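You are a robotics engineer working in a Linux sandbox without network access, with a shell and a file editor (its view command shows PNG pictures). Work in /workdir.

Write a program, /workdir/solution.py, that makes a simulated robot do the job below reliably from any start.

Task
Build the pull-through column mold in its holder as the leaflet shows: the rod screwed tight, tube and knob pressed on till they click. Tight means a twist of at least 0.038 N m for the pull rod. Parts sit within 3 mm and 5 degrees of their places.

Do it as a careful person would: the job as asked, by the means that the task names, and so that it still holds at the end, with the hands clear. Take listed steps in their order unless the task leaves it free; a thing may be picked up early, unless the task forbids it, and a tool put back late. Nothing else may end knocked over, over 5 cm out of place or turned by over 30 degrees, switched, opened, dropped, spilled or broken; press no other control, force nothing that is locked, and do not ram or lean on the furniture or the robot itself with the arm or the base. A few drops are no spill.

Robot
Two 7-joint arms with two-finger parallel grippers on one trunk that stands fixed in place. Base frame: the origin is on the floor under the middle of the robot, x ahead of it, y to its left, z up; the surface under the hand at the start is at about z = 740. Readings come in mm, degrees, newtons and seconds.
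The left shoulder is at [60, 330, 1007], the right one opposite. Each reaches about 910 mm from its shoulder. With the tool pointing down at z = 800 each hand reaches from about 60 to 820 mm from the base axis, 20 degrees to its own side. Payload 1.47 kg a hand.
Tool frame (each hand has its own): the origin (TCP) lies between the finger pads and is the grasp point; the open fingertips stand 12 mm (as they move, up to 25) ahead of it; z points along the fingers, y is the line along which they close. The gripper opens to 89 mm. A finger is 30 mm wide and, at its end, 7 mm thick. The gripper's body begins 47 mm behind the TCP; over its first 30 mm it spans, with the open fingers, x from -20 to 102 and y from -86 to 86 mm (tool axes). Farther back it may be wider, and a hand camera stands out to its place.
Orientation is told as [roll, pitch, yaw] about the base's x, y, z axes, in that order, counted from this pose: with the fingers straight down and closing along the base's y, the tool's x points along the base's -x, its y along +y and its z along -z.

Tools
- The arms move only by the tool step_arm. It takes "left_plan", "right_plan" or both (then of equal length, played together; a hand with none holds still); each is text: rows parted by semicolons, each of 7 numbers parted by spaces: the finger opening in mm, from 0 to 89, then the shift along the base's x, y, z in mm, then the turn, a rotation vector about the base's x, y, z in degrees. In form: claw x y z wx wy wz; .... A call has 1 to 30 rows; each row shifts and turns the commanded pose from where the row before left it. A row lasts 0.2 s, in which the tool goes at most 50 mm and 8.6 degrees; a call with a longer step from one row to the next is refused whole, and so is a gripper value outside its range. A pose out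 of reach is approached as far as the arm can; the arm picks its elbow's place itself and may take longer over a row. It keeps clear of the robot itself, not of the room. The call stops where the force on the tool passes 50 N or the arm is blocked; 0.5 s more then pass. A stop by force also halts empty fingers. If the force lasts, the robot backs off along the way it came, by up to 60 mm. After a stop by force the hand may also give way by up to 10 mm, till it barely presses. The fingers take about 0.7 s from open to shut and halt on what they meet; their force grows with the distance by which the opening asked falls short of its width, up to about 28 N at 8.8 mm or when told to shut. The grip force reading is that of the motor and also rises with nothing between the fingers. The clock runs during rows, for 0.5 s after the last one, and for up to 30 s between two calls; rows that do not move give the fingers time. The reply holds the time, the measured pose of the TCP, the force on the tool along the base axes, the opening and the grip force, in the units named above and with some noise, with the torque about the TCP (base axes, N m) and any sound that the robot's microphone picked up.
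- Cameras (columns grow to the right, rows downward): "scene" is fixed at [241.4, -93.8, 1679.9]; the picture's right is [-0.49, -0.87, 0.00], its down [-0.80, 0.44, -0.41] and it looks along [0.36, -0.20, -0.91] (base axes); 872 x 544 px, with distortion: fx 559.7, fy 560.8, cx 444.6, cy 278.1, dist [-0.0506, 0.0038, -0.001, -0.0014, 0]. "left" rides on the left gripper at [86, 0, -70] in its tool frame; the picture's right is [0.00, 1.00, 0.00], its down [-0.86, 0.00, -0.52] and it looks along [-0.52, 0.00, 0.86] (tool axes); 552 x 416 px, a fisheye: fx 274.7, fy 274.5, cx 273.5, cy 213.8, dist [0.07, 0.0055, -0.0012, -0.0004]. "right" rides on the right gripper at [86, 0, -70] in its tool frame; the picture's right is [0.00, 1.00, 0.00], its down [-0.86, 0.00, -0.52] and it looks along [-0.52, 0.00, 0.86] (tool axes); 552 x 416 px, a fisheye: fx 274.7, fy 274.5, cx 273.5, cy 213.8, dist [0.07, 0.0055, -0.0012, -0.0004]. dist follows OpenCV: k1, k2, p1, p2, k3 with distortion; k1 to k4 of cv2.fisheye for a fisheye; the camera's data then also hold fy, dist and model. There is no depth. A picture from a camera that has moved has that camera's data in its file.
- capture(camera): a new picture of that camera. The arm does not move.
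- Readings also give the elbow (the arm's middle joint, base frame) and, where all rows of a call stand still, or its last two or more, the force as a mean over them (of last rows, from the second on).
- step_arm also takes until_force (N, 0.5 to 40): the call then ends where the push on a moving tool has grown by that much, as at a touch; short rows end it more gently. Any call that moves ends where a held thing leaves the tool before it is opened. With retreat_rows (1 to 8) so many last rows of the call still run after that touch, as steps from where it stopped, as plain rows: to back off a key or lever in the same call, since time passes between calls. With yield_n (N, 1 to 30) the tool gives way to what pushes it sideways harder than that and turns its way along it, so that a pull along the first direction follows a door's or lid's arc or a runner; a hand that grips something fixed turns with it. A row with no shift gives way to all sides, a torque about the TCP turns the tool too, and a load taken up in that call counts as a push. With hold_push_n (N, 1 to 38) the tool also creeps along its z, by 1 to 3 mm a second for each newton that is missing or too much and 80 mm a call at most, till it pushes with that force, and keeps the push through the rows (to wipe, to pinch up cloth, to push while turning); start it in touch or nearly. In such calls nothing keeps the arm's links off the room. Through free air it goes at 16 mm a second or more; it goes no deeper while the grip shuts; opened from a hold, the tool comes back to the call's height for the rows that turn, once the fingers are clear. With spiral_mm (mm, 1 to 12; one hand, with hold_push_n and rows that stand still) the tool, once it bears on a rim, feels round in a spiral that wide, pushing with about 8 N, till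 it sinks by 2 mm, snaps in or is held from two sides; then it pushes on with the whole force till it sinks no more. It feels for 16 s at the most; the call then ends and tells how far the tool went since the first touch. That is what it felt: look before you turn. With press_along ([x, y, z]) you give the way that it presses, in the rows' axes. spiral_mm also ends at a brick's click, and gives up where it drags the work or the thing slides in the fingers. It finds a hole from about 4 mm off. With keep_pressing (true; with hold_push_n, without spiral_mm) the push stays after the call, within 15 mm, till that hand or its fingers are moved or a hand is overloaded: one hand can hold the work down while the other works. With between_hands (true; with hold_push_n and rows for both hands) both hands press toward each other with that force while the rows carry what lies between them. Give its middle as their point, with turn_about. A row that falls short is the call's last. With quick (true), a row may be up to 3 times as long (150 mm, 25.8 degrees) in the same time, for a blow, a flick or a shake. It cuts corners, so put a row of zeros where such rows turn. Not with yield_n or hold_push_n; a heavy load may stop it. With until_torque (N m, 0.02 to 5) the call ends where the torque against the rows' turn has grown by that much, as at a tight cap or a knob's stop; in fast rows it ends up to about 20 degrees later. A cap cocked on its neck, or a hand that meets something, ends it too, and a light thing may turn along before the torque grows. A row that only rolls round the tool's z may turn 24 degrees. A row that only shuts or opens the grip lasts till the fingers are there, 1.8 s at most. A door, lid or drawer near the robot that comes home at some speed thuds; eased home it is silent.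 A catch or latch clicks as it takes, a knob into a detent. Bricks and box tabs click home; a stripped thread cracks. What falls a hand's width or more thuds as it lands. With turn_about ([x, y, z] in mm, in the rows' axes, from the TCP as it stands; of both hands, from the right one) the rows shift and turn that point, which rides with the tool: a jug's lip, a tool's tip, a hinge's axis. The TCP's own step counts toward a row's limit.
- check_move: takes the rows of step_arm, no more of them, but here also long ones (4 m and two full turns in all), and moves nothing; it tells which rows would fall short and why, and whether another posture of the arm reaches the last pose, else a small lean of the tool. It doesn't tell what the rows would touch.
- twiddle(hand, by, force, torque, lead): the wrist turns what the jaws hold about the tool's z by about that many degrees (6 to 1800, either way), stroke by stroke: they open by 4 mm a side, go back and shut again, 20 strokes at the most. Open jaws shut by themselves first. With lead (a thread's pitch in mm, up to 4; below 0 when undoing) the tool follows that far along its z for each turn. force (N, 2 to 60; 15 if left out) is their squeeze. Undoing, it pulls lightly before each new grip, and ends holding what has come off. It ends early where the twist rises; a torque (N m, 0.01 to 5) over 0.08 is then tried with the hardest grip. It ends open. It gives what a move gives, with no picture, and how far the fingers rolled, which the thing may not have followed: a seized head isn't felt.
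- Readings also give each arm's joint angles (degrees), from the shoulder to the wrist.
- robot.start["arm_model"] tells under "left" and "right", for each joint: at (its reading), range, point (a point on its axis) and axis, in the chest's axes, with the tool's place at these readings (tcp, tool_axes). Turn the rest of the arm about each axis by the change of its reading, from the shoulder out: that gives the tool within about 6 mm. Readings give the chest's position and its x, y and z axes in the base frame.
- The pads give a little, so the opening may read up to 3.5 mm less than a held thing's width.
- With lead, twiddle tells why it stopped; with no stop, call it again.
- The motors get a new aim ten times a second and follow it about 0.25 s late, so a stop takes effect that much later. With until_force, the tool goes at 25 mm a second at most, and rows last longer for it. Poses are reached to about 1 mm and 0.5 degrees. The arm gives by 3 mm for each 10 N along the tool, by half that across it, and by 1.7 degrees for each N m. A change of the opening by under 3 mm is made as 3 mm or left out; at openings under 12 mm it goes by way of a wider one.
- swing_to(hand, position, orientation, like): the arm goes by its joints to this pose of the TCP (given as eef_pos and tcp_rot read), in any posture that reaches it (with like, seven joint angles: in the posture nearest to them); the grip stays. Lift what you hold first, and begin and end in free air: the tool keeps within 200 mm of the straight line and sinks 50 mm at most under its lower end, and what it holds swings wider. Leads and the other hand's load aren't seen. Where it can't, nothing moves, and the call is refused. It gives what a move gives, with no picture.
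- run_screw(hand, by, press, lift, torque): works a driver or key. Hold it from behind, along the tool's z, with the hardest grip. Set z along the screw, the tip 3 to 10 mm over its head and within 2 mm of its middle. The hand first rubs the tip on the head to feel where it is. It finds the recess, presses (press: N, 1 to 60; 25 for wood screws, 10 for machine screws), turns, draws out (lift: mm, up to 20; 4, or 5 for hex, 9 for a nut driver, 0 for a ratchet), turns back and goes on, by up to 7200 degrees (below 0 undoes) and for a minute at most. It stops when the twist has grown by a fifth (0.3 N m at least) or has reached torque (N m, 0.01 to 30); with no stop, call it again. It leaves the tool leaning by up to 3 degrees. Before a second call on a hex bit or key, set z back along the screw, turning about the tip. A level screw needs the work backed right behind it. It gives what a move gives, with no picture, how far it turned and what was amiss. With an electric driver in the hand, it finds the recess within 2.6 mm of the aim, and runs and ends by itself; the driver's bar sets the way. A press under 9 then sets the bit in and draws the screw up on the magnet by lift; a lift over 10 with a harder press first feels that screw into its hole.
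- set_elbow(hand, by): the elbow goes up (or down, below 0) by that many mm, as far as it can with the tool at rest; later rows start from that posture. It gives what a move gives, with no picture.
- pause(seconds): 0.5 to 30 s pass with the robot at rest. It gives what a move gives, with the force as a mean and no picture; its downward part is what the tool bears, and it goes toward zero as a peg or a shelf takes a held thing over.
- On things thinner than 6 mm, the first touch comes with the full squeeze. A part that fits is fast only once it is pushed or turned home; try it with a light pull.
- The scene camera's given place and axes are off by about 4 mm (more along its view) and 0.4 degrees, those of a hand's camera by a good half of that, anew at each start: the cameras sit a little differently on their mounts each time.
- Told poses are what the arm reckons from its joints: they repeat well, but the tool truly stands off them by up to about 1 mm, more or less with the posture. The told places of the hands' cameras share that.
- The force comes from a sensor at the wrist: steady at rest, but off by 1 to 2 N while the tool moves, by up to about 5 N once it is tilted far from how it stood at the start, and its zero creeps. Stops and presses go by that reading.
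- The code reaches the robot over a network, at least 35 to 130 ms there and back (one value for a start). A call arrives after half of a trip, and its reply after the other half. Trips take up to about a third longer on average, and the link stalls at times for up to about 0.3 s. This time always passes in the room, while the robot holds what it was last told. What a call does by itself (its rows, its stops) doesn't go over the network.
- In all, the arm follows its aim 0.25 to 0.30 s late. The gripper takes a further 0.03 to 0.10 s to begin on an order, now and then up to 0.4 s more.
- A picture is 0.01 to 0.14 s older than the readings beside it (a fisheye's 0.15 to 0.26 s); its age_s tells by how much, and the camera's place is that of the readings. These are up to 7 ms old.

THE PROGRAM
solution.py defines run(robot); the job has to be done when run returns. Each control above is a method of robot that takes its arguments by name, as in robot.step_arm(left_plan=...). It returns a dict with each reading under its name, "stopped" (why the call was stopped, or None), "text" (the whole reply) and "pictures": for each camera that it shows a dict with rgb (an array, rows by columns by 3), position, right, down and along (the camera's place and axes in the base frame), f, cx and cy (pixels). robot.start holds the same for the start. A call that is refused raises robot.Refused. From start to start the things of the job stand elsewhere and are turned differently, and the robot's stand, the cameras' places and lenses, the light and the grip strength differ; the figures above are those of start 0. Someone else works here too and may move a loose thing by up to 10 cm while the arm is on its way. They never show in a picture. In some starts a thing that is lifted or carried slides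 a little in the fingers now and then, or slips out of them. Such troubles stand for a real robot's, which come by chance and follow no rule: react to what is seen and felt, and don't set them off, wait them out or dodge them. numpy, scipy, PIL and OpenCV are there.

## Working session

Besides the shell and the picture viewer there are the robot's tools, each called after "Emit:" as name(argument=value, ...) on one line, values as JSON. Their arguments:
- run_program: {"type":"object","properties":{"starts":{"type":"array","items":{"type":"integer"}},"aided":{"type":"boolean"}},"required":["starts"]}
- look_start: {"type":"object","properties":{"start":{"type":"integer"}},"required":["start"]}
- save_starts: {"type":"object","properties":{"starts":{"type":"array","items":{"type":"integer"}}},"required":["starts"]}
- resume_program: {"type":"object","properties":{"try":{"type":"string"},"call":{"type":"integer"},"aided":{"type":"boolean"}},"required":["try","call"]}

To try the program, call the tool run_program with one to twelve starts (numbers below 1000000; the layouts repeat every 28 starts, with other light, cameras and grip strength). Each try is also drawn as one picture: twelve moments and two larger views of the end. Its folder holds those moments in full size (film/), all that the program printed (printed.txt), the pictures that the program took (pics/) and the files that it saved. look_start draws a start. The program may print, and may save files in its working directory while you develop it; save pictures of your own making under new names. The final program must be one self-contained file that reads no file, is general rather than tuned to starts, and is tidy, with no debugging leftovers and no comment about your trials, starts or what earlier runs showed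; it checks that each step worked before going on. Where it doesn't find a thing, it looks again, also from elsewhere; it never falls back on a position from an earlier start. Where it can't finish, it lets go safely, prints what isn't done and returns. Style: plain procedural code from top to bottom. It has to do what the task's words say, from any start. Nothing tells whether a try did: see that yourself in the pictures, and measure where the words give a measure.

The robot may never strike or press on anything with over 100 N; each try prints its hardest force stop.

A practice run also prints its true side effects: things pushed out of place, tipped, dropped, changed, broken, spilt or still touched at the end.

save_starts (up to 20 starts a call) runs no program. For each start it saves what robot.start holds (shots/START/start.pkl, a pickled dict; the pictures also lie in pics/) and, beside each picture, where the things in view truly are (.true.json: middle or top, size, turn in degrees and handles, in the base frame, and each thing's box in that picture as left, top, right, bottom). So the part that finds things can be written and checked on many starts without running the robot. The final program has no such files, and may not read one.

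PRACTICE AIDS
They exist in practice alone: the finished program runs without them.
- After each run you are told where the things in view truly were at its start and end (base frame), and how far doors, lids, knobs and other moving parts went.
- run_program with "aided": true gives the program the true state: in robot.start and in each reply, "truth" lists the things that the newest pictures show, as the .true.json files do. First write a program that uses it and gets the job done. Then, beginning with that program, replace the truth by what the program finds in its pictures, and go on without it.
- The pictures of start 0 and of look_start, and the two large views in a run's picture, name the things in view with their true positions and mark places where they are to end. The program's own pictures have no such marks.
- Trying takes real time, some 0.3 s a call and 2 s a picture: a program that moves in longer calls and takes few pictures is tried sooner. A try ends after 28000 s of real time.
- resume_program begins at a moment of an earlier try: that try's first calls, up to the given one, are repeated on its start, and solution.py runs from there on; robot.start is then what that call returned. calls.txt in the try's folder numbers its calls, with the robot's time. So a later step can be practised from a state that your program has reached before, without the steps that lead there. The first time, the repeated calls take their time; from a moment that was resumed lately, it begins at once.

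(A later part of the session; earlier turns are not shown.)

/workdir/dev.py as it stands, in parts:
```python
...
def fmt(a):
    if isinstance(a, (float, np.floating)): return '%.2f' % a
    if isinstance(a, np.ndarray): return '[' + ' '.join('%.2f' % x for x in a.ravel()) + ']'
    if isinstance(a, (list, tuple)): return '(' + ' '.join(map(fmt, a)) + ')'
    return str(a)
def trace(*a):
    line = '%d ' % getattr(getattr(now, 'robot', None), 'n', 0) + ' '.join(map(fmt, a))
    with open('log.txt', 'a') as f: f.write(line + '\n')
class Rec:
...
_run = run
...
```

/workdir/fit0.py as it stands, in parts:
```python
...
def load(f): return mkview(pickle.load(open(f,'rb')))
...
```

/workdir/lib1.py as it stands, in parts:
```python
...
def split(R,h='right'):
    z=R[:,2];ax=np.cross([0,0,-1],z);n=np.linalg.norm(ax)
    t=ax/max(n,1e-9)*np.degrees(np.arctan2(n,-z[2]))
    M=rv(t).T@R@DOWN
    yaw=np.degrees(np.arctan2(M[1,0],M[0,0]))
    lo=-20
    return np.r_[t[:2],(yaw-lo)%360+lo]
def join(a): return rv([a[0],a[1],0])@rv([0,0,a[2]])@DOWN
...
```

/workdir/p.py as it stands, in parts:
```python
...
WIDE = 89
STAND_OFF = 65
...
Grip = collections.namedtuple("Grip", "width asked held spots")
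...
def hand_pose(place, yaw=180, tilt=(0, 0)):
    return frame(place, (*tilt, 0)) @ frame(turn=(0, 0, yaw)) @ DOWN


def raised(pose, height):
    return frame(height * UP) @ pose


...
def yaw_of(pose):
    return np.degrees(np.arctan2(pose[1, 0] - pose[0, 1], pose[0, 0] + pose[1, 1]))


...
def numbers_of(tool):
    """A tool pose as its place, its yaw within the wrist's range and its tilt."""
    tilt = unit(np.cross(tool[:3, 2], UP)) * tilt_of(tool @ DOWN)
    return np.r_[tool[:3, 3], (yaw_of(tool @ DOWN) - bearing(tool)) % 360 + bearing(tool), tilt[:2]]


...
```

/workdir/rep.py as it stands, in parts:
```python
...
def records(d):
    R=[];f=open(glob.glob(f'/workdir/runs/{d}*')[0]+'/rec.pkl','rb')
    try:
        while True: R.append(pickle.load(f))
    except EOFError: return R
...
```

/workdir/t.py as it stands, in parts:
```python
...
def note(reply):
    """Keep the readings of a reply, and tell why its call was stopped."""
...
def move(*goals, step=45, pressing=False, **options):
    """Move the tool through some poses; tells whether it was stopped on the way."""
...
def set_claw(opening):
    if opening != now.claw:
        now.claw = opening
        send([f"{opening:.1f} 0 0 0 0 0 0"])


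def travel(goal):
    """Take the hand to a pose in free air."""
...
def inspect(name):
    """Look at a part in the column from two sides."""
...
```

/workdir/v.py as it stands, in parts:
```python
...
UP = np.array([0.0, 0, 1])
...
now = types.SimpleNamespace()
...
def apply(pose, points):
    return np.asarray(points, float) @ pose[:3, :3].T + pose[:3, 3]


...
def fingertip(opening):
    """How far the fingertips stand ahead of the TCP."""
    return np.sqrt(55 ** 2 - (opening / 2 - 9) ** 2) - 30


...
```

Emit:
run_program(starts=[1,2,3,6,7,8,9,10,11,12,13,14])

```text
start 1: the program ran to its end; ended at 603 s after 289 calls; force stops 0; side effects: none; picture: runs/021_start1/film.png
truly, at the start (base frame, mm): foot cup middle [592.0, -152.0, 752.0], turned -55.0 degrees; pattern screen middle [441.0, -313.0, 750.0], turned -174.0 degrees; guide lid middle [472.0, -178.0, 748.0], turned -34.0 degrees; pouring cone middle [598.0, -538.0, 757.0], turned 33.0 degrees; pull rod middle [562.0, -404.0, 821.0], turned 91.0 degrees; square tube middle [354.0, -157.0, 765.0], turned 95.0 degrees; pull knob middle [618.0, -590.0, 751.0], turned 30.0 degrees; bottle cap middle [543.0, 30.0, 755.0], turned 90.0 degrees; bottle cap middle [608.0, 30.0, 755.0], turned 90.0 degrees; dripper middle [483.0, 60.0, 752.0], turned 90.0 degrees; bottle cap middle [673.0, 30.0, 755.0], turned 90.0 degrees; dripper middle [483.0, 120.0, 752.0], turned 90.0 degrees; dripper middle [483.0, 180.0, 752.0], turned 90.0 degrees; parts block middle [563.0, -436.0, 755.0], turned -89.0 degrees; scent bottle leaflet middle [882.0, 220.0, 873.0], turned -90.0 degrees
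truly, at the end (base frame, mm): foot cup middle [589.0, -280.0, 762.0], turned -90.0 degrees; pattern screen middle [589.0, -280.0, 765.0], turned -179.0 degrees; guide lid middle [589.0, -280.0, 861.0], turned 0.0 degrees; pouring cone middle [589.0, -280.0, 877.0], turned 75.0 degrees; pull rod middle [589.0, -280.0, 843.0], turned 97.0 degrees; square tube middle [589.0, -280.0, 809.0], turned -90.0 degrees; pull knob middle [589.0, -280.0, 921.0], turned 26.0 degrees; parts block middle [563.0, -436.0, 755.0], turned -89.0 degrees; column mold leaflet middle [822.0, -396.0, 873.0], turned -84.0 degrees; rosemary scent bottle middle [498.0, 395.0, 788.0], turned -87.0 degrees; spearmint scent bottle middle [588.0, 415.0, 788.0], turned -86.0 degrees; dripper middle [483.0, 180.0, 752.0], turned 90.0 degrees; bottle cap middle [608.0, 30.0, 755.0], turned 90.0 degrees; bottle cap middle [543.0, 30.0, 755.0], turned 90.0 degrees; notched rail middle [473.0, 605.0, 750.0], turned -90.0 degrees; bottle cap middle [673.0, 30.0, 755.0], turned 90.0 degrees
The column mold is built.

start 2: the program ran to its end; ended at 712 s after 364 calls; force stops 0; side effects: none; picture: runs/021_start2/film.png
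truly, at the start (base frame, mm): foot cup middle [556.0, -433.0, 752.0], turned 57.0 degrees; pattern screen middle [774.0, -230.0, 750.0], turned -15.0 degrees; guide lid middle [485.0, -186.0, 748.0], turned -128.0 degrees; pouring cone middle [758.0, -521.0, 762.0], turned 165.0 degrees; pull rod middle [646.0, -409.0, 821.0], turned 103.0 degrees; square tube middle [529.0, -306.0, 765.0], turned 63.0 degrees; pull knob middle [543.0, -549.0, 751.0], turned -177.0 degrees; dripper middle [533.0, 60.0, 752.0], turned 90.0 degrees; bottle cap middle [593.0, 30.0, 755.0], turned 90.0 degrees; dripper middle [533.0, 120.0, 752.0], turned 90.0 degrees; bottle cap middle [658.0, 30.0, 755.0], turned 90.0 degrees; dripper middle [533.0, 180.0, 752.0], turned 90.0 degrees; parts block middle [654.0, -440.0, 755.0], turned -77.0 degrees; bottle cap middle [723.0, 30.0, 755.0], turned 90.0 degrees
truly, at the end (base frame, mm): foot cup middle [638.0, -280.0, 762.0], turned 90.0 degrees; pattern screen middle [639.0, -280.0, 765.0], turned -89.0 degrees; guide lid middle [638.0, -280.0, 861.0], turned -90.0 degrees; pouring cone middle [638.0, -279.0, 877.0], turned 176.0 degrees; pull rod middle [639.0, -280.0, 843.0], turned 107.0 degrees; square tube middle [638.0, -280.0, 809.0], turned 90.0 degrees; pull knob middle [639.0, -280.0, 921.0], turned -169.0 degrees; parts block middle [654.0, -440.0, 755.0], turned -76.0 degrees; column mold leaflet middle [927.0, -285.0, 873.0], turned -90.0 degrees; rosemary scent bottle middle [548.0, 395.0, 788.0], turned -87.0 degrees; spearmint scent bottle middle [638.0, 415.0, 788.0], turned -86.0 degrees; bottle cap middle [658.0, 30.0, 755.0], turned 90.0 degrees; bottle cap middle [593.0, 30.0, 755.0], turned 90.0 degrees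; bottle cap middle [723.0, 30.0, 755.0], turned 90.0 degrees; dripper middle [533.0, 180.0, 752.0], turned 90.0 degrees; notched rail middle [523.0, 605.0, 750.0], turned -90.0 degrees
Mishap: the fingers did not close on the screen.
Mishap: the tube has not clicked home.
The column mold is built.

start 3: the program ran to its end; ended at 1006 s after 546 calls; force stops 0; side effects: none; picture: runs/021_start3/film.png
truly, at the start (base frame, mm): foot cup middle [586.0, -159.0, 752.0], turned -99.0 degrees; pattern screen middle [488.0, -151.0, 750.0], turned 146.0 degrees; guide lid middle [593.0, -570.0, 748.0], turned 114.0 degrees; pouring cone middle [518.0, -368.0, 762.0], turned -21.0 degrees; pull rod middle [647.0, -398.0, 821.0], turned 83.0 degrees; square tube middle [648.0, -57.0, 765.0], turned 2.0 degrees; pull knob middle [555.0, -92.0, 751.0], turned -101.0 degrees; bottle cap middle [543.0, 30.0, 755.0], turned 90.0 degrees; dripper middle [483.0, 60.0, 752.0], turned 90.0 degrees; dripper middle [483.0, 120.0, 752.0], turned 90.0 degrees; bottle cap middle [608.0, 30.0, 755.0], turned 90.0 degrees; dripper middle [483.0, 180.0, 752.0], turned 90.0 degrees; bottle cap middle [673.0, 30.0, 755.0], turned 90.0 degrees; parts block middle [643.0, -430.0, 755.0], turned -97.0 degrees
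truly, at the end (base frame, mm): foot cup middle [588.0, -280.0, 762.0], turned -90.0 degrees; pattern screen middle [589.0, -280.0, 765.0], turned -179.0 degrees; guide lid middle [588.0, -280.0, 861.0], turned 90.0 degrees; pouring cone middle [588.0, -280.0, 877.0], turned 85.0 degrees; pull rod middle [589.0, -280.0, 843.0], turned 83.0 degrees; square tube middle [588.0, -280.0, 809.0], turned 90.0 degrees; pull knob middle [589.0, -280.0, 921.0], turned -100.0 degrees; parts block middle [643.0, -430.0, 755.0], turned -97.0 degrees; column mold leaflet middle [834.0, -383.0, 873.0], turned -77.0 degrees; rosemary scent bottle middle [498.0, 395.0, 788.0], turned -87.0 degrees; spearmint scent bottle middle [588.0, 415.0, 788.0], turned -86.0 degrees; dripper middle [483.0, 180.0, 752.0], turned 90.0 degrees; bottle cap middle [608.0, 30.0, 755.0], turned 90.0 degrees; bottle cap middle [543.0, 30.0, 755.0], turned 90.0 degrees; notched rail middle [473.0, 605.0, 750.0], turned -90.0 degrees; bottle cap middle [673.0, 30.0, 755.0], turned 90.0 degrees
Mishap: the lid has slipped from the fingers.
Mishap: the lid has slipped from the fingers.
Mishap: the knob has slipped from the fingers.
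The column mold is built.

start 6: the program ran to its end; ended at 754 s after 406 calls; force stops 0; side effects: none; picture: runs/021_start6/film.png
truly, at the start (base frame, mm): foot cup middle [671.0, -443.0, 752.0], turned -120.0 degrees; pattern screen middle [428.0, -332.0, 750.0], turned -29.0 degrees; guide lid middle [594.0, -90.0, 748.0], turned -45.0 degrees; pouring cone middle [506.0, -295.0, 762.0], turned 34.0 degrees; pull rod middle [567.0, -441.0, 821.0], turned 87.0 degrees; square tube middle [404.0, -163.0, 765.0], turned 175.0 degrees; pull knob middle [548.0, -182.0, 751.0], turned -41.0 degrees; dripper middle [483.0, 60.0, 752.0], turned 90.0 degrees; bottle cap middle [543.0, 30.0, 755.0], turned 90.0 degrees; parts block middle [566.0, -473.0, 755.0], turned -93.0 degrees; dripper middle [483.0, 120.0, 752.0], turned 90.0 degrees; bottle cap middle [608.0, 30.0, 755.0], turned 90.0 degrees; dripper middle [483.0, 180.0, 752.0], turned 90.0 degrees; bottle cap middle [673.0, 30.0, 755.0], turned 90.0 degrees
truly, at the end (base frame, mm): foot cup middle [588.0, -280.0, 762.0], turned -90.0 degrees; pattern screen middle [589.0, -280.0, 765.0], turned 1.0 degrees; guide lid middle [589.0, -279.0, 861.0], turned -90.0 degrees; pouring cone middle [589.0, -280.0, 877.0], turned 58.0 degrees; pull rod middle [589.0, -280.0, 843.0], turned 89.0 degrees; square tube middle [588.0, -280.0, 809.0], turned -90.0 degrees; pull knob middle [589.0, -280.0, 921.0], turned -41.0 degrees; rosemary scent bottle middle [498.0, 395.0, 788.0], turned -87.0 degrees; parts block middle [566.0, -473.0, 755.0], turned -93.0 degrees; column mold leaflet middle [871.0, -292.0, 873.0], turned -88.0 degrees; spearmint scent bottle middle [588.0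, 415.0, 788.0], turned -86.0 degrees; dripper middle [483.0, 180.0, 752.0], turned 90.0 degrees; bottle cap middle [608.0, 30.0, 755.0], turned 90.0 degrees; bottle cap middle [543.0, 30.0, 755.0], turned 90.0 degrees; notched rail middle [473.0, 605.0, 750.0], turned -90.0 degrees; bottle cap middle [673.0, 30.0, 755.0], turned 90.0 degrees
Mishap: the tube has not clicked home.
Mishap: the tube has not clicked home.
Mishap: the tube has not clicked home.
The column mold is built.

start 7: the program ran to its end; ended at 590 s after 285 calls; force stops 0; side effects: none; picture: runs/021_start7/film.png
truly, at the start (base frame, mm): foot cup middle [518.0, -194.0, 752.0], turned 170.0 degrees; pattern screen middle [550.0, -80.0, 750.0], turned 1.0 degrees; guide lid middle [435.0, -532.0, 748.0], turned 171.0 degrees; pouring cone middle [414.0, -349.0, 762.0], turned 46.0 degrees; pull rod middle [652.0, -501.0, 821.0], turned 67.0 degrees; square tube middle [697.0, -297.0, 765.0], turned -38.0 degrees; pull knob middle [620.0, -435.0, 751.0], turned 88.0 degrees; dripper middle [483.0, 10.0, 752.0], turned 90.0 degrees; bottle cap middle [543.0, -20.0, 755.0], turned 90.0 degrees; dripper middle [483.0, 70.0, 752.0], turned 90.0 degrees; dripper middle [483.0, 130.0, 752.0], turned 90.0 degrees; bottle cap middle [608.0, -20.0, 755.0], turned 90.0 degrees; bottle cap middle [673.0, -20.0, 755.0], turned 90.0 degrees; parts block middle [640.0, -531.0, 755.0], turned -113.0 degrees
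truly, at the end (base frame, mm): foot cup middle [589.0, -330.0, 762.0], turned -180.0 degrees; pattern screen middle [589.0, -330.0, 765.0], turned -89.0 degrees; guide lid middle [589.0, -330.0, 861.0], turned -180.0 degrees; pouring cone middle [588.0, -330.0, 877.0], turned 50.0 degrees; pull rod middle [589.0, -330.0, 843.0], turned 69.0 degrees; square tube middle [589.0, -330.0, 809.0], turned -90.0 degrees; pull knob middle [589.0, -330.0, 921.0], turned 111.0 degrees; rosemary scent bottle middle [498.0, 345.0, 788.0], turned -87.0 degrees; parts block middle [639.0, -531.0, 755.0], turned -113.0 degrees; column mold leaflet middle [876.0, -320.0, 873.0], turned -89.0 degrees; spearmint scent bottle middle [588.0, 365.0, 788.0], turned -86.0 degrees; notched rail middle [473.0, 555.0, 750.0], turned -90.0 degrees; notched rail middle [525.0, 555.0, 750.0], turned -90.0 degrees; bottle cap middle [608.0, -20.0, 755.0], turned 90.0 degrees; bottle cap middle [543.0, -20.0, 755.0], turned 90.0 degrees; bottle cap middle [673.0, -20.0, 755.0], turned 90.0 degrees
The column mold is built.

start 8: the program ran to its end; ended at 641 s after 320 calls; force stops 0; side effects: none; picture: runs/021_start8/film.png
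truly, at the start (base frame, mm): foot cup middle [337.0, -264.0, 752.0], turned 160.0 degrees; pattern screen middle [371.0, -377.0, 750.0], turned -104.0 degrees; guide lid middle [383.0, -513.0, 748.0], turned 68.0 degrees; pouring cone middle [716.0, -144.0, 762.0], turned 153.0 degrees; pull rod middle [529.0, -491.0, 821.0], turned 82.0 degrees; square tube middle [714.0, -232.0, 765.0], turned -116.0 degrees; pull knob middle [730.0, -339.0, 751.0], turned 163.0 degrees; dripper middle [483.0, 10.0, 752.0], turned 90.0 degrees; bottle cap middle [543.0, -20.0, 755.0], turned 90.0 degrees; dripper middle [483.0, 70.0, 752.0], turned 90.0 degrees; dripper middle [483.0, 130.0, 752.0], turned 90.0 degrees; bottle cap middle [608.0, -20.0, 755.0], turned 90.0 degrees; parts block middle [525.0, -522.0, 755.0], turned -98.0 degrees; bottle cap middle [673.0, -20.0, 755.0], turned 90.0 degrees
truly, at the end (base frame, mm): foot cup middle [588.0, -330.0, 762.0], turned 180.0 degrees; pattern screen middle [589.0, -330.0, 765.0], turned -89.0 degrees; guide lid middle [588.0, -330.0, 861.0], turned 90.0 degrees; pouring cone middle [588.0, -330.0, 877.0], turned 165.0 degrees; pull rod middle [589.0, -330.0, 843.0], turned 82.0 degrees; square tube middle [588.0, -330.0, 809.0], turned 90.0 degrees; pull knob middle [589.0, -330.0, 921.0], turned 95.0 degrees; rosemary scent bottle middle [498.0, 345.0, 788.0], turned -87.0 degrees; parts block middle [525.0, -522.0, 755.0], turned -98.0 degrees; column mold leaflet middle [882.0, -330.0, 873.0], turned -90.0 degrees; spearmint scent bottle middle [588.0, 365.0, 788.0], turned -86.0 degrees; notched rail middle [473.0, 555.0, 750.0], turned -90.0 degrees; notched rail middle [525.0, 555.0, 750.0], turned -90.0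 degrees; bottle cap middle [608.0, -20.0, 755.0], turned 90.0 degrees; bottle cap middle [543.0, -20.0, 755.0], turned 90.0 degrees; bottle cap middle [673.0, -20.0, 755.0], turned 90.0 degrees
Mishap: the fingers did not close on the screen.
The column mold is built.

start 9: the program ran to its end; ended at 634 s after 314 calls; force stops 0; side effects: none; picture: runs/021_start9/film.png
truly, at the start (base frame, mm): foot cup middle [607.0, -89.0, 752.0], turned -47.0 degrees; pattern screen middle [738.0, -340.0, 750.0], turned 170.0 degrees; guide lid middle [501.0, -413.0, 748.0], turned 111.0 degrees; pouring cone middle [759.0, -471.0, 762.0], turned 173.0 degrees; pull rod middle [678.0, -423.0, 821.0], turned 114.0 degrees; square tube middle [738.0, -114.0, 765.0], turned -59.0 degrees; pull knob middle [486.0, -346.0, 751.0], turned -74.0 degrees; rosemary scent bottle middle [548.0, 395.0, 788.0], turned -87.0 degrees; spearmint scent bottle middle [638.0, 415.0, 788.0], turned -86.0 degrees; notched rail middle [523.0, 605.0, 750.0], turned -90.0 degrees; notched rail middle [575.0, 605.0, 750.0], turned -90.0 degrees; eucalyptus scent bottle middle [733.0, 385.0, 788.0], turned -96.0 degrees; parts block middle [691.0, -452.0, 755.0], turned -66.0 degrees; dripper middle [533.0, 180.0, 752.0], turned 90.0 degrees; light slat middle [548.0, 728.0, 749.0], turned 0.0 degrees; dripper middle [533.0, 120.0, 752.0], turned 90.0 degrees
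truly, at the end (base frame, mm): foot cup middle [638.0, -280.0, 762.0], turned -90.0 degrees; pattern screen middle [639.0, -280.0, 765.0], turned 91.0 degrees; guide lid middle [638.0, -281.0, 861.0], turned 180.0 degrees; pouring cone middle [638.0, -281.0, 877.0], turned -46.0 degrees; pull rod middle [639.0, -280.0, 843.0], turned 115.0 degrees; square tube middle [638.0, -280.0, 809.0], turned 90.0 degrees; pull knob middle [639.0, -280.0, 921.0], turned -71.0 degrees; parts block middle [691.0, -452.0, 755.0], turned -66.0 degrees; rosemary scent bottle middle [548.0, 395.0, 788.0], turned -87.0 degrees; column mold leaflet middle [925.0, -402.0, 873.0], turned -92.0 degrees; spearmint scent bottle middle [638.0, 415.0, 788.0], turned -86.0 degrees; bottle cap middle [658.0, 30.0, 755.0], turned 90.0 degrees; bottle cap middle [593.0, 30.0, 755.0], turned 90.0 degrees; bottle cap middle [723.0, 30.0, 755.0], turned 90.0 degrees; dripper middle [533.0, 180.0, 752.0], turned 90.0 degrees; notched rail middle [523.0, 605.0, 750.0], turned -90.0 degrees
Mishap: the cone is no longer where it was.
The column mold is built.

start 10: the program ran to its end; ended at 624 s after 313 calls; force stops 0; side effects: none; picture: runs/021_start10/film.png
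truly, at the start (base frame, mm): foot cup middle [447.0, -356.0, 752.0], turned -102.0 degrees; pattern screen middle [429.0, -167.0, 750.0], turned 172.0 degrees; guide lid middle [687.0, -263.0, 748.0], turned -142.0 degrees; pouring cone middle [662.0, -653.0, 762.0], turned 127.0 degrees; pull rod middle [662.0, -487.0, 821.0], turned 75.0 degrees; square tube middle [563.0, -197.0, 765.0], turned 98.0 degrees; pull knob middle [365.0, -530.0, 751.0], turned 88.0 degrees; dripper middle [483.0, -40.0, 752.0], turned 90.0 degrees; parts block middle [653.0, -518.0, 755.0], turned -105.0 degrees; dripper middle [483.0, 20.0, 752.0], turned 90.0 degrees; bottle cap middle [543.0, -70.0, 755.0], turned 90.0 degrees; dripper middle [483.0, 80.0, 752.0], turned 90.0 degrees; bottle cap middle [608.0, -70.0, 755.0], turned 90.0 degrees; bottle cap middle [673.0, -70.0, 755.0], turned 90.0 degrees
truly, at the end (base frame, mm): foot cup middle [589.0, -380.0, 762.0], turned -90.0 degrees; pattern screen middle [589.0, -380.0, 765.0], turned -179.0 degrees; guide lid middle [588.0, -380.0, 861.0], turned 180.0 degrees; pouring cone middle [588.0, -380.0, 877.0], turned 117.0 degrees; pull rod middle [589.0, -380.0, 843.0], turned 76.0 degrees; square tube middle [589.0, -380.0, 809.0], turned -90.0 degrees; pull knob middle [589.0, -380.0, 921.0], turned 103.0 degrees; parts block middle [653.0, -518.0, 755.0], turned -105.0 degrees; rosemary scent bottle middle [498.0, 295.0, 788.0], turned -87.0 degrees; column mold leaflet middle [883.0, -361.0, 873.0], turned -89.0 degrees; notched rail middle [473.0, 505.0, 750.0], turned -90.0 degrees; spearmint scent bottle middle [588.0, 315.0, 788.0], turned -86.0 degrees; notched rail middle [525.0, 505.0, 750.0], turned -90.0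 degrees; bottle cap middle [608.0, -70.0, 755.0], turned 90.0 degrees; bottle cap middle [543.0, -70.0, 755.0], turned 90.0 degrees; bottle cap middle [673.0, -70.0, 755.0], turned 90.0 degrees
The column mold is built.

start 11: the program ran to its end; ended at 661 s after 334 calls; force stops 0; side effects: none; picture: runs/021_start11/film.png
truly, at the start (base frame, mm): foot cup middle [511.0, -120.0, 752.0], turned -54.0 degrees; pattern screen middle [503.0, -223.0, 750.0], turned 91.0 degrees; guide lid middle [679.0, -342.0, 748.0], turned -93.0 degrees; pouring cone middle [460.0, -386.0, 762.0], turned 17.0 degrees; pull rod middle [641.0, -420.0, 821.0], turned 59.0 degrees; square tube middle [694.0, -113.0, 765.0], turned -86.0 degrees; pull knob middle [733.0, -445.0, 751.0], turned 111.0 degrees; dripper middle [483.0, 60.0, 752.0], turned 90.0 degrees; bottle cap middle [543.0, 30.0, 755.0], turned 90.0 degrees; dripper middle [483.0, 120.0, 752.0], turned 90.0 degrees; bottle cap middle [608.0, 30.0, 755.0], turned 90.0 degrees; dripper middle [483.0, 180.0, 752.0], turned 90.0 degrees; bottle cap middle [673.0, 30.0, 755.0], turned 90.0 degrees; parts block middle [624.0, -448.0, 755.0], turned -121.0 degrees
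truly, at the end (base frame, mm): foot cup middle [589.0, -280.0, 762.0], turned -90.0 degrees; pattern screen middle [589.0, -280.0, 765.0], turned 91.0 degrees; guide lid middle [589.0, -280.0, 861.0], turned -91.0 degrees; pouring cone middle [589.0, -279.0, 877.0], turned 23.0 degrees; pull rod middle [589.0, -280.0, 843.0], turned 60.0 degrees; square tube middle [589.0, -280.0, 809.0], turned 90.0 degrees; pull knob middle [589.0, -280.0, 921.0], turned 161.0 degrees; parts block middle [624.0, -448.0, 755.0], turned -121.0 degrees; rosemary scent bottle middle [498.0, 395.0, 788.0], turned -87.0 degrees; column mold leaflet middle [882.0, -280.0, 873.0], turned -90.0 degrees; spearmint scent bottle middle [588.0, 415.0, 788.0], turned -86.0 degrees; dripper middle [483.0, 180.0, 752.0], turned 90.0 degrees; bottle cap middle [608.0, 30.0, 755.0], turned 90.0 degrees; bottle cap middle [543.0, 30.0, 755.0], turned 90.0 degrees; notched rail middle [473.0, 605.0, 750.0], turned -90.0 degrees; bottle cap middle [673.0, 30.0, 755.0], turned 90.0 degrees
Mishap: the fingers did not close on the screen.
The column mold is built.

start 12: the program ran to its end; ended at 617 s after 289 calls; force stops 0; side effects: none; picture: runs/021_start12/film.png
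truly, at the start (base frame, mm): foot cup middle [820.0, -255.0, 752.0], turned -106.0 degrees; pattern screen middle [751.0, -141.0, 750.0], turned -94.0 degrees; guide lid middle [472.0, -299.0, 748.0], turned 27.0 degrees; pouring cone middle [575.0, -508.0, 757.0], turned 111.0 degrees; pull rod middle [622.0, -417.0, 821.0], turned 116.0 degrees; square tube middle [479.0, -88.0, 765.0], turned 76.0 degrees; pull knob middle [537.0, -215.0, 751.0], turned 3.0 degrees; parts block middle [636.0, -446.0, 755.0], turned -64.0 degrees; dripper middle [583.0, 60.0, 752.0], turned 90.0 degrees; dripper middle [583.0, 120.0, 752.0], turned 90.0 degrees; bottle cap middle [643.0, 30.0, 755.0], turned 90.0 degrees; dripper middle [583.0, 180.0, 752.0], turned 90.0 degrees; bottle cap middle [708.0, 30.0, 755.0], turned 90.0 degrees; bottle cap middle [773.0, 30.0, 755.0], turned 90.0 degrees
truly, at the end (base frame, mm): foot cup middle [689.0, -280.0, 762.0], turned 0.0 degrees; pattern screen middle [689.0, -280.0, 765.0], turned 1.0 degrees; guide lid middle [688.0, -280.0, 861.0], turned 0.0 degrees; pouring cone middle [689.0, -280.0, 877.0], turned 15.0 degrees; pull rod middle [689.0, -280.0, 843.0], turned 117.0 degrees; square tube middle [689.0, -280.0, 809.0], turned -90.0 degrees; pull knob middle [689.0, -280.0, 921.0], turned 0.0 degrees; parts block middle [636.0, -445.0, 755.0], turned -64.0 degrees; column mold leaflet middle [980.0, -302.0, 873.0], turned -91.0 degrees; rosemary scent bottle middle [598.0, 395.0, 788.0], turned -87.0 degrees; bottle cap middle [708.0, 30.0, 755.0], turned 90.0 degrees; bottle cap middle [643.0, 30.0, 755.0], turned 90.0 degrees; bottle cap middle [773.0, 30.0, 755.0], turned 90.0 degrees; spearmint scent bottle middle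 [688.0, 415.0, 788.0], turned -86.0 degrees
The column mold is built.

start 13: the program ran to its end; ended at 659 s after 317 calls; force stops 0; side effects: none; picture: runs/021_start13/film.png
truly, at the start (base frame, mm): foot cup middle [516.0, -106.0, 752.0], turned 149.0 degrees; pattern screen middle [695.0, -311.0, 750.0], turned -16.0 degrees; guide lid middle [704.0, -408.0, 748.0], turned -117.0 degrees; pouring cone middle [405.0, -296.0, 762.0], turned -119.0 degrees; pull rod middle [661.0, -499.0, 821.0], turned 61.0 degrees; square tube middle [627.0, -114.0, 765.0], turned 90.0 degrees; pull knob middle [463.0, -455.0, 751.0], turned -138.0 degrees; dripper middle [483.0, 10.0, 752.0], turned 90.0 degrees; bottle cap middle [543.0, -20.0, 755.0], turned 90.0 degrees; dripper middle [483.0, 70.0, 752.0], turned 90.0 degrees; bottle cap middle [608.0, -20.0, 755.0], turned 90.0 degrees; dripper middle [483.0, 130.0, 752.0], turned 90.0 degrees; parts block middle [645.0, -528.0, 755.0], turned -119.0 degrees; bottle cap middle [673.0, -20.0, 755.0], turned 90.0 degrees
truly, at the end (base frame, mm): foot cup middle [589.0, -330.0, 762.0], turned -180.0 degrees; pattern screen middle [589.0, -330.0, 765.0], turned -89.0 degrees; guide lid middle [588.0, -330.0, 861.0], turned 180.0 degrees; pouring cone middle [588.0, -330.0, 877.0], turned -112.0 degrees; pull rod middle [589.0, -330.0, 843.0], turned 67.0 degrees; square tube middle [589.0, -330.0, 809.0], turned -90.0 degrees; pull knob middle [589.0, -330.0, 921.0], turned -136.0 degrees; rosemary scent bottle middle [498.0, 345.0, 788.0], turned -87.0 degrees; parts block middle [645.0, -528.0, 755.0], turned -119.0 degrees; column mold leaflet middle [878.0, -341.0, 873.0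], turned -88.0 degrees; spearmint scent bottle middle [588.0, 365.0, 788.0], turned -86.0 degrees; notched rail middle [473.0, 555.0, 750.0], turned -90.0 degrees; notched rail middle [525.0, 555.0, 750.0], turned -90.0 degrees; bottle cap middle [608.0, -20.0, 755.0], turned 90.0 degrees; bottle cap middle [543.0, -20.0, 755.0], turned 90.0 degrees; bottle cap middle [673.0, -20.0, 755.0], turned 90.0 degrees
Mishap: the fingers did not close on the lid.
The column mold is built.

start 14: the program ran to its end; ended at 692 s after 343 calls; force stops 0; side effects: none; picture: runs/021_start14/film.png
truly, at the start (base frame, mm): foot cup middle [406.0, -190.0, 752.0], turned -142.0 degrees; pattern screen middle [733.0, -45.0, 750.0], turned -126.0 degrees; guide lid middle [619.0, -415.0, 748.0], turned -141.0 degrees; pouring cone middle [548.0, -280.0, 762.0], turned -11.0 degrees; pull rod middle [702.0, -435.0, 821.0], turned 102.0 degrees; square tube middle [660.0, -123.0, 765.0], turned 77.0 degrees; pull knob middle [774.0, -237.0, 751.0], turned -177.0 degrees; dripper middle [533.0, 60.0, 752.0], turned 90.0 degrees; bottle cap middle [593.0, 30.0, 755.0], turned 90.0 degrees; dripper middle [533.0, 120.0, 752.0], turned 90.0 degrees; bottle cap middle [658.0, 30.0, 755.0], turned 90.0 degrees; dripper middle [533.0, 180.0, 752.0], turned 90.0 degrees; bottle cap middle [723.0, 30.0, 755.0], turned 90.0 degrees
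truly, at the end (base frame, mm): foot cup middle [639.0, -280.0, 762.0], turned -180.0 degrees; pattern screen middle [639.0, -280.0, 765.0], turned -89.0 degrees; guide lid middle [638.0, -280.0, 861.0], turned 180.0 degrees; pouring cone middle [639.0, -280.0, 877.0], turned -10.0 degrees; pull rod middle [639.0, -280.0, 843.0], turned 102.0 degrees; square tube middle [639.0, -280.0, 809.0], turned 90.0 degrees; pull knob middle [639.0, -280.0, 921.0], turned -176.0 degrees; parts block middle [708.0, -466.0, 755.0], turned -78.0 degrees; column mold leaflet middle [934.0, -280.0, 873.0], turned -89.0 degrees; rosemary scent bottle middle [548.0, 395.0, 788.0], turned -87.0 degrees; spearmint scent bottle middle [638.0, 415.0, 788.0], turned -86.0 degrees; bottle cap middle [658.0, 30.0, 755.0], turned 90.0 degrees; bottle cap middle [593.0, 30.0, 755.0], turned 90.0 degrees; bottle cap middle [723.0, 30.0, 755.0], turned 90.0 degrees; dripper middle [533.0, 180.0, 752.0], turned 90.0 degrees; notched rail middle [523.0, 605.0, 750.0], turned -90.0 degrees
Mishap: the fingers did not close on the cone.
The column mold is built.
```

```bash
cd /workdir && cp solution.py w/sol021.py && cat > summ.py <<'E'
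import sys,glob,re
for d in sorted(glob.glob(f'/workdir/runs/{sys.argv[1]}*'),key=lambda d:int(d.split('start')[1])):
    L=[l.rstrip().split(' ',2) for l in open(d+'/log.txt')];out=[];k_=0;f=''
    for l in L:
        n,k=l[:2];r=l[2] if len(l)>2 else ''
        if k=='feel': k_+=1
        elif k=='press': f=re.findall(r'\[(.*?)\]',r)[1].split()[2][:-3]
        elif k=='seated': out.append(r.split()[0]+':%d/%.1f'%(k_,float(r.split()[1])));k_=0
        elif k=='MISHAP': out.append(f'<<{n} {r}>>')
        elif k=='STOP' and 'twist at' not in r and 'left the tool' not in r: out.append(f'<{n} STOP {r[:90]}>')
        elif k=='HEARD': out.append('*'+r+f);f=''
        elif k in('bump','CRASH'): out.append(f'<{n} {k} {r}>')
        elif k=='load':
            v=[list(map(float,x.split())) for x in re.findall(r'\[(.*?)\]',r)]
            if max(map(abs,v[0]))>1.5 or max(map(abs,v[1]))>1.5 or float(r.split()[-1])<.4: out.append(f'<{n} load {r}>')
    print(d.split('_')[-1],L[-1][0],' '.join(out))
E
python summ.py 021; grep "press tube" runs/021_start6/log.txt | cut -c1-110
```

```text
start1 288 cup:2/-1.3 screen:2/0.1 rod:1/-1.1 tube:1/-2.4 *snap30 lid:1/-0.6 cone:2/0.6 knob:1/-0.7 *snap15
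start2 363 cup:4/-0.6 <<71 the fingers did not close on the screen>> <102 load screen [2.61 -0.51 -1.36] [0.33 0.17 -0.21] 0.76> screen:1/-0.5 rod:1/0.1 tube:5/0.0 <<218 the tube has not clicked home>> *snap17 lid:1/-0.7 cone:3/0.2 knob:1/-0.2 *snap15
start3 545 cup:4/-1.7 screen:2/1.2 rod:1/-0.9 tube:1/5.3 *snap13 *thud14 <<189 the lid has slipped from the fingers>> <<358 the lid has slipped from the fingers>> lid:1/-0.8 cone:2/-0.9 *thud <<480 the knob has slipped from the fingers>> <510 load knob [0.22 -0.00 0.09] [0.00 0.02 0.00] 0.36> <517 load knob [-0.13 0.25 1.01] [-0.02 2.42 -0.01] 0.59> knob:2/-2.7 *snap16
start6 405 cup:3/-0.8 screen:4/-0.4 rod:1/-1.0 tube:1/-1.7 <<182 the tube has not clicked home>> <<222 the tube has not clicked home>> <<259 the tube has not clicked home>> *snap27 lid:1/-0.7 cone:3/-1.1 knob:1/-0.9 *snap27
start7 284 cup:1/-1.6 screen:1/1.4 rod:1/-0.7 tube:5/-0.6 *snap22 lid:1/-0.9 cone:1/-0.8 knob:1/-1.1 *snap13
start8 319 cup:2/-1.0 <<66 the fingers did not close on the screen>> screen:4/-0.2 rod:2/-0.8 tube:4/0.6 *snap14 lid:1/-0.7 cone:2/-0.1 knob:1/-1.1 *snap17
start9 313 cup:3/-1.1 screen:5/-0.7 rod:1/-0.4 tube:4/0.5 *snap19 lid:1/-0.5 <<224 the cone is no longer where it was>> cone:1/0.5 knob:1/-0.7 *snap14
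start10 312 cup:1/-0.3 screen:10/1.1 rod:1/-0.8 tube:5/-0.3 *snap27 lid:1/-0.7 cone:2/-0.4 knob:1/-0.6 *snap21
start11 333 <41 load cup [-0.41 -0.24 3.25] [-0.11 -0.26 0.36] 0.54> cup:5/-1.6 <<72 the fingers did not close on the screen>> screen:2/0.7 rod:2/-0.6 tube:10/0.1 *snap14 <239 load lid [0.04 -0.08 4.59] [-0.03 -0.39 0.04] 0.86> lid:1/-0.8 cone:3/-0.4 knob:2/-1.4 *snap15
start12 288 cup:3/-0.6 screen:1/1.3 rod:2/-1.0 tube:4/0.0 *snap16 lid:1/-0.3 cone:2/0.0 knob:1/-0.2 *snap13
start13 316 cup:1/-0.7 screen:3/1.5 rod:2/-0.2 tube:3/0.9 *snap24 <<198 the fingers did not close on the lid>> <228 load lid [-0.39 -0.45 5.47] [-0.01 0.42 -0.28] 0.85> lid:1/-0.6 cone:2/-0.3 knob:1/-0.5 *snap11
start14 342 cup:3/-2.0 screen:1/1.1 rod:1/0.0 tube:5/-0.6 *snap24 lid:1/-1.3 <<226 the fingers did not close on the cone>> cone:10/-1.5 knob:2/-1.7 *snap25
167 press tube [0.00 0.00 0.00 0.00 0.00 0.00] [-0.20 -0.20 0.50] 44.30 
168 press tube [0.20 -0.10 -0.10 0.00 -0.07 -0.07] [-0.70 -0.50 3.00] 44.30 
169 press tube [0.20 0.10 -0.20 -0.00 -0.14 -0.14] [-0.80 -0.80 5.90] 44.30 
170 press tube [0.40 0.20 -0.30 -0.00 -0.14 -0.14] [-2.00 -1.00 9.10] 44.60 
171 press tube [0.50 -0.20 -0.40 -0.30 -0.35 0.07] [-3.70 -1.10 12.60] 44.60 
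172 press tube [0.60 -0.30 -0.50 -0.10 0.00 0.14] [-3.40 -1.00 14.00] 44.60 
173 press tube [0.90 -0.40 -0.70 -0.20 0.00 -0.00] [-4.80 -1.40 16.70] 45.40 
204 press tube [0.00 0.00 0.00 0.00 0.00 0.00] [-0.30 0.00 0.40] 44.30 
205 press tube [0.20 -0.10 -0.10 -0.00 -0.07 -0.07] [-1.00 -0.30 2.90] 44.30 
206 press tube [0.10 0.10 -0.20 -0.00 -0.14 -0.14] [-1.30 -0.80 6.00] 44.30 
207 press tube [0.30 0.10 -0.40 -0.00 -0.14 -0.14] [-2.20 -1.00 8.80] 44.60 
208 press tube [-0.10 -0.90 0.10 0.10 -0.00 -0.14] [-1.70 -0.20 9.80] 42.50 
209 press tube [0.60 -0.40 -0.70 0.00 0.00 0.00] [-3.60 -1.60 15.30] 44.60 
210 press tube [-0.10 -1.50 0.30 -0.10 -0.35 0.07] [-8.40 -3.90 20.30] 37.40 
211 press tube [0.60 -0.50 -0.20 -0.00 -0.21 0.07] [-4.30 -1.90 20.50] 40.70 
244 press tube [0.00 0.00 0.00 0.00 0.00 0.00] [-0.20 0.00 0.50] 43.90 
245 press tube [0.00 -0.50 -0.10 0.00 -0.00 -0.14] [-0.20 0.40 3.00] 43.90 
246 press tube [0.20 -0.10 -0.20 0.00 -0.07 -0.21] [-0.50 -0.40 6.00] 44.30 
247 press tube [0.60 0.10 -0.40 -0.00 -0.14 0.00] [-0.90 -0.60 8.90] 44.30 
248 press tube [0.80 0.00 -0.60 0.00 -0.07 -0.07] [-1.40 -0.50 12.30] 44.60 
249 press tube [0.50 -0.40 -0.40 -0.10 -0.21 0.21] [-4.80 -1.40 18.10] 42.10 
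281 press tube [0.00 0.00 0.00 0.00 0.00 0.00] [-0.40 0.00 0.60] 43.90 
282 press tube [0.00 -0.40 -0.10 0.00 0.07 -0.07] [-0.60 0.60 3.50] 43.90 
283 press tube [0.30 -0.10 -0.20 -0.00 0.07 -0.21] [-1.00 0.10 6.60] 43.90 
284 press tube [0.50 0.30 -0.40 -0.00 -0.21 -0.07] [-2.00 0.00 10.00] 44.30 
285 press tube [0.90 0.00 -0.50 0.10 -0.07 -0.07] [-3.30 0.20 14.00] 44.60 
286 press tube [1.30 0.00 -1.50 -0.00 -0.07 -0.07] [-2.10 0.00 14.50] 47.20 
287 press tube [1.10 -0.20 -0.10 0.00 0.28 -0.14] [-1.90 -0.80 19.60] 41.00 
288 press tube [1.00 -0.30 -0.20 0.00 0.21 -0.07] [-1.80 -0.10 22.80] 41.80 
289 press tube [1.10 0.00 -0.30 0.00 0.00 0.00] [-2.60 0.20 25.30] 41.80 
290 press tube [1.10 0.20 -0.50 -0.00 -0.07 -0.07] [-2.70 -0.10 27.70] 42.10 
291 press tube [0.20 0.20 -1.70 -0.00 -0.07 -0.21] [-2.20 0.50 29.40] 42.10 snap
```

```bash
cd /workdir && grep -v " route " runs/021_start6/log.txt | awk '$1>=173 && $1<=175 || $1>=211 && $1<=214|| $1>=249 && $1<=252' | cut -c1-170;  grep "press tube\|STOP" runs/021_start2/log.txt | cut -c1-110; cat > k8.py <<'E'
from rep import *
R=records('021_start6')
for n in list(range(170,177))+list(range(206,214))+list(range(247,252)):
    k,kw,r=R[n]
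    if k=='step_arm': print(n,kw['right_plan'][:50],r['time_s'],r['right_eef_pos'],r['right_contact_force'],r['right_opening'],r['right_grip_force'],r.get('heard',''),(r['stopped'] or '')[:60])
E
python k8.py; for s in 1 7 10 13 14; do grep "press tube" runs/021_start$s/log.txt | awk '{printf "%s/%s ", $12,$13}' | tr -d ']'; echo; done
```

```text
173 press tube [0.90 -0.40 -0.70 -0.20 0.00 -0.00] [-4.80 -1.40 16.70] 45.40 
174 STOP stopped in row 1 (right hand): the held thing left the tool; the commanded pose is now the measured one
211 press tube [0.60 -0.50 -0.20 -0.00 -0.21 0.07] [-4.30 -1.90 20.50] 40.70 
212 STOP stopped in row 1 (right hand): the held thing left the tool; the commanded pose is now the measured one
249 press tube [0.50 -0.40 -0.40 -0.10 -0.21 0.21] [-4.80 -1.40 18.10] 42.10 
250 STOP stopped in row 1 (right hand): the held thing left the tool; the commanded pose is now the measured one
150 STOP the twist at the wrist rose to the torque asked for
203 press tube [0.00 0.00 0.00 0.00 0.00 0.00] [0.00 -0.30 0.10] 44.00 
204 press tube [0.00 0.10 -0.10 -0.00 -0.07 -0.21] [-0.40 -0.50 2.60] 44.00 
205 press tube [0.10 0.30 -0.20 -0.00 -0.07 -0.21] [-0.60 -0.90 5.00] 44.00 
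206 press tube [0.50 0.10 -0.50 0.00 0.07 -0.07] [-0.70 -0.30 7.30] 44.40 
207 press tube [0.70 0.10 -0.60 0.00 0.14 -0.14] [-1.10 -0.40 9.80] 44.40 
208 press tube [0.90 0.40 -0.70 0.10 -0.21 -0.07] [-1.30 0.10 11.10] 44.80 
209 press tube [0.70 0.60 0.30 -0.10 0.21 -0.07] [-2.80 0.10 15.60] 40.00 
210 STOP stopped in row 1 (right hand): the held thing left the tool; the commanded pose is now the measured o
241 press tube [0.00 0.00 0.00 0.00 0.00 0.00] [0.10 -0.30 0.50] 43.60 
242 press tube [0.30 0.10 -0.10 0.00 -0.00 -0.14] [-0.10 -0.30 2.50] 43.60 
243 press tube [0.20 0.00 -0.20 0.10 0.07 -0.21] [-0.20 0.00 5.30] 43.60 
244 press tube [0.70 0.00 -0.30 0.10 0.14 -0.00] [-0.90 -0.40 7.70] 44.00 
245 press tube [0.50 0.00 -0.40 0.20 0.14 -0.14] [-1.00 0.00 10.30] 44.00 
246 press tube [0.60 0.10 -0.50 0.20 0.14 -0.14] [-1.90 -0.30 13.50] 44.40 
247 press tube [0.90 0.50 -0.60 0.20 -0.14 0.00] [-2.70 -0.30 14.70] 44.40 
248 press tube [0.70 0.50 -0.70 0.30 -0.14 -0.14] [-2.40 -0.10 17.20] 44.80 
249 press tube [0.40 0.70 -1.50 0.30 0.35 0.21] [-2.80 0.20 15.60] 41.60 snap
250 STOP stopped in row 3 (right hand): the held thing left the tool; the commanded pose is now the measured o
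170 44.000 -0.140 -0.070 -2.000 0.099 0.099 0.000 405.4 [588.2, -279.2, 883.5] [-2.0, -1.0, 9.1] 44.6 0.2  
171 44.000 -0.280 -0.140 -2.000 0.099 0.099 0.000 406.7 [588.3, -279.6, 883.4] [-3.7, -1.1, 12.6] 44.6 1.8  
172 44.000 -0.350 0.140 -2.000 0.247 -0.049 -0.001 408.1 [588.4, -279.7, 883.3] [-3.4, -1.0, 14.0] 44.6 2.7  
173 44.000 -0.420 0.210 -2.000 -0.000 -0.099 -0.001 409.7 [588.7, -279.8, 883.1] [-4.8, -1.4, 16.7] 45.4 3.3  
174 44.000 -0.630 0.280 -2.000 -0.000 0.000 0.000 411.0 [588.5, -280.0, 884.1] [-1.4, -0.1, 2.0] 44.3 0.7  stopped in row 1 (right hand): the held thing left the tool;
175 44.000 -0.700 0.600 -0.300 0.354 -0.212 0.199;44.0 414.6 [588.2, -279.9, 947.7] [0.0, 0.1, -0.3] 43.9 0.1  
176 89.0 0 0 0 0 0 0 415.8 [588.3, -279.9, 947.7] [0.2, -0.1, -0.5] 88.6 0.1  
206 44.000 -0.140 0.070 -2.000 0.050 0.049 -0.000 460.1 [589.1, -279.8, 883.7] [-1.3, -0.8, 6.0] 44.3 0.2  
207 44.000 -0.070 -0.070 -2.000 0.099 0.099 -0.000 460.9 [589.3, -279.8, 883.5] [-2.2, -1.0, 8.8] 44.6 1.3  
208 44.000 -0.210 -0.070 -2.000 0.099 0.099 -0.000 462.4 [588.9, -280.8, 884.0] [-1.7, -0.2, 9.8] 42.5 0.1  
209 44.000 0.070 0.630 -2.000 0.000 0.099 0.000 463.2 [589.6, -280.3, 883.2] [-3.6, -1.6, 15.3] 44.6 3.2  
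210 44.000 -0.420 0.280 -2.000 -0.000 -0.000 -0.000 464.8 [588.9, -281.4, 884.2] [-8.4, -3.9, 20.3] 37.4 7.4  
211 44.000 0.070 1.050 -2.000 0.247 -0.050 -0.001 466.1 [589.6, -280.4, 883.7] [-4.3, -1.9, 20.5] 40.7 0.0  
212 44.000 -0.420 0.350 -2.000 0.148 -0.050 -0.001 467.3 [590.3, -279.2, 884.1] [-1.0, -0.2, 3.6] 40.0 0.8  stopped in row 1 (right hand): the held thing left the tool;
213 44.000 -1.300 -0.700 -0.200 0.141 -0.142 -0.000;44 470.9 [589.4, -280.4, 946.7] [0.3, -0.2, -0.4] 43.9 0.0  
247 44.000 -0.140 0.070 -2.000 0.050 0.148 0.000 523.4 [588.5, -278.2, 883.6] [-0.9, -0.6, 8.9] 44.3 1.0  
248 44.000 -0.420 -0.070 -2.000 0.099 -0.000 -0.000 524.2 [588.7, -278.3, 883.4] [-1.4, -0.5, 12.3] 44.6 2.2  
249 44.000 -0.560 0.000 -2.000 0.050 0.049 0.000 525.5 [588.4, -278.7, 883.6] [-4.8, -1.4, 18.1] 42.1 8.3  
250 44.000 -0.350 0.280 -2.000 0.148 -0.149 -0.000 527.0 [589.2, -278.8, 884.6] [0.6, 0.9, 2.4] 41.0 2.4  stopped in row 1 (right hand): the held thing left the tool;
251 44.000 -1.300 0.500 -0.600 0.352 -0.496 0.101;44.0 530.5 [587.5, -278.3, 948.0] [-0.2, -0.1, -0.4] 43.9 0.1  
0.40/43.70 3.20/43.70 6.00/44.00 9.00/44.00 12.10/44.50 13.30/44.50 16.10/45.90 20.60/41.20 23.40/41.70 24.90/41.70 27.30/42.00 30.60/42.30 32.60/44.50 
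0.90/43.60 3.70/43.60 6.20/43.60 9.10/43.90 12.10/43.90 13.60/44.50 15.90/44.90 20.90/46.40 22.20/42.40 24.30/42.40 
0.30/44.40 2.90/44.40 5.80/44.40 8.60/44.80 10.30/44.00 13.80/44.40 15.70/44.80 18.00/39.20 22.40/41.60 24.50/42.00 27.50/42.40 28.20/48.00 
1.20/44.40 3.50/44.40 6.10/44.40 9.20/44.90 11.50/44.90 16.80/44.40 17.90/41.50 20.40/42.00 22.30/42.40 24.90/42.40 27.10/42.80 
0.80/44.40 3.30/44.40 5.50/44.40 7.80/44.40 10.20/44.90 14.40/43.20 16.10/40.30 19.10/40.80 21.30/41.30 24.10/41.50 25.90/41.50 
```

```bash
cd /workdir && cat > res.py <<'E'
"""res.py RUN N FN exp.py : builds solution.py that restores the snapshot and runs exp.py's experiment()"""
import sys,pickle,base64,zlib
def snaps(d):
    f=open(f'/workdir/runs/{d}/snaps.pkl','rb');S=[]
    try:
        while True: S.append(pickle.load(f))
    except EOFError: return S
if __name__=='__main__':
    S=snaps(sys.argv[1])
    if len(sys.argv)==2: print(' '.join(f"{n}:{fn}{'.'+a[0] if a else ''}" for n,fn,a,_ in S if fn not in('locate','inspect','next_move')));sys.exit()
    st=[s for s in S if s[0]==int(sys.argv[2]) and s[1]==sys.argv[3]][0]
    code=''.join(open(f).read() for f in ('v.py','p.py','t.py','dev.py'))
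    code+='''
import base64, zlib
SNAP = %r
def carry_on():
    global get_ready
    get_ready = lambda robot: None
    _run(now.robot)
def run(robot):
    now.__dict__.update(pickle.loads(zlib.decompress(base64.b64decode(SNAP))))
    if hasattr(now, 'grip'): now.grip = Grip(*now.grip)
    now.robot = Rec(robot, %d)
    try: experiment()
    except Exception: print(traceback.format_exc()[-900:]); trace('CRASH')
'''%(base64.b64encode(zlib.compress(pickle.dumps(st[3]))).decode(),st[0])+open(sys.argv[4]).read()
    open('solution.py','w').write(code)
E
python res.py 021_start6; python res.py 021_start1; sed -n 160,166p runs/021_start6/calls.txt | cut -c1-120
```

```text
3:recover 30:take_stock 30:bring.cup 38:feel_in 59:bring.screen 67:feel_in 90:bring.rod 98:feel_in 115:screw_tight 133:bring.tube 141:feel_in 163:press_home.tube 182:recover 200:take_stock 200:bring.tube 200:press_home.tube 222:recover 240:take_stock 240:bring.tube 240:press_home.tube 259:recover 277:take_stock 277:bring.tube 277:press_home.tube 299:bring.lid 307:feel_in 328:bring.cone 336:feel_in 358:bring.knob 366:feel_in 383:press_home.knob 405:recover
3:recover 30:take_stock 30:bring.cup 39:feel_in 58:bring.screen 66:feel_in 85:bring.rod 93:feel_in 110:screw_tight 128:bring.tube 137:feel_in 161:press_home.tube 185:bring.lid 193:feel_in 214:bring.cone 222:feel_in 244:bring.knob 252:feel_in 269:press_home.knob 288:recover
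160 391.4 s capture
161 394.7 s step_arm
162 395.7 s pause
163 395.7 s capture
164 397.7 s step_arm
165 398.9 s step_arm
166 400.9 s step_arm
```

```bash
cd /workdir && cat > x1.py <<'E'
def experiment():
    pose = now.poses['tube']
    def setup(opening, yaw):
        tool = hand_pose(apply(pose, 100 * UP) + fingertip(opening) * UP, yaw)
        travel(raised(tool, STAND_OFF)); set_claw(opening); move(raised(tool, 5), step=10); move(raised(tool, -5), step=1, until_force=3)
        return numbers_of(now.tool), now.aim
    def rep(tag, start, r):
        note(r); print(tag, r['time_s'], fmt(numbers_of(now.tool) - start), fmt(now.force), r['right_moment'], now.opening, now.squeeze, r.get('heard'), (r['stopped'] or '')[:50])
    def back(rest):
        now.aim = now.tool; now.robot.step_arm(right_plan=f'{now.claw} 0 0 0 0 0 0'); move(raised(now.aim, 35), step=5); set_claw(WIDE)
    yaw = 135 + yaw_of(pose) % 90
    for opening, dx, n, dz in ((44, -0.25, 15, -2), (44, -0.4, 15, -2), (44, -0.12, 30, -1), (38, -0.25, 15, -2)):
        s, rest = setup(opening, yaw)
        rep(f'A {opening} {dx} {n}', s, now.robot.step_arm(right_plan=';'.join([f'{opening} {dx} 0 {dz} 0 0 0'] * n)))
        rep('   pause', s, now.robot.pause(seconds=1))
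        rep('   up', s, now.robot.step_arm(right_plan=';'.join([f'{opening} {-dx*n/6} 0 {-dz*n/6} 0 0 0'] * 6)))
        back(rest)
    s, rest = setup(44, yaw)
    rep('C', s, now.robot.step_arm(right_plan=';'.join(['44 0 0 0 0 0 0'] * 10), hold_push_n=38))
    rep('   pause', s, now.robot.pause(seconds=1))
    back(rest)
    inspect('tube')
E
python res.py 021_start6 163 press_home x1.py
```

```text
(no output)
```

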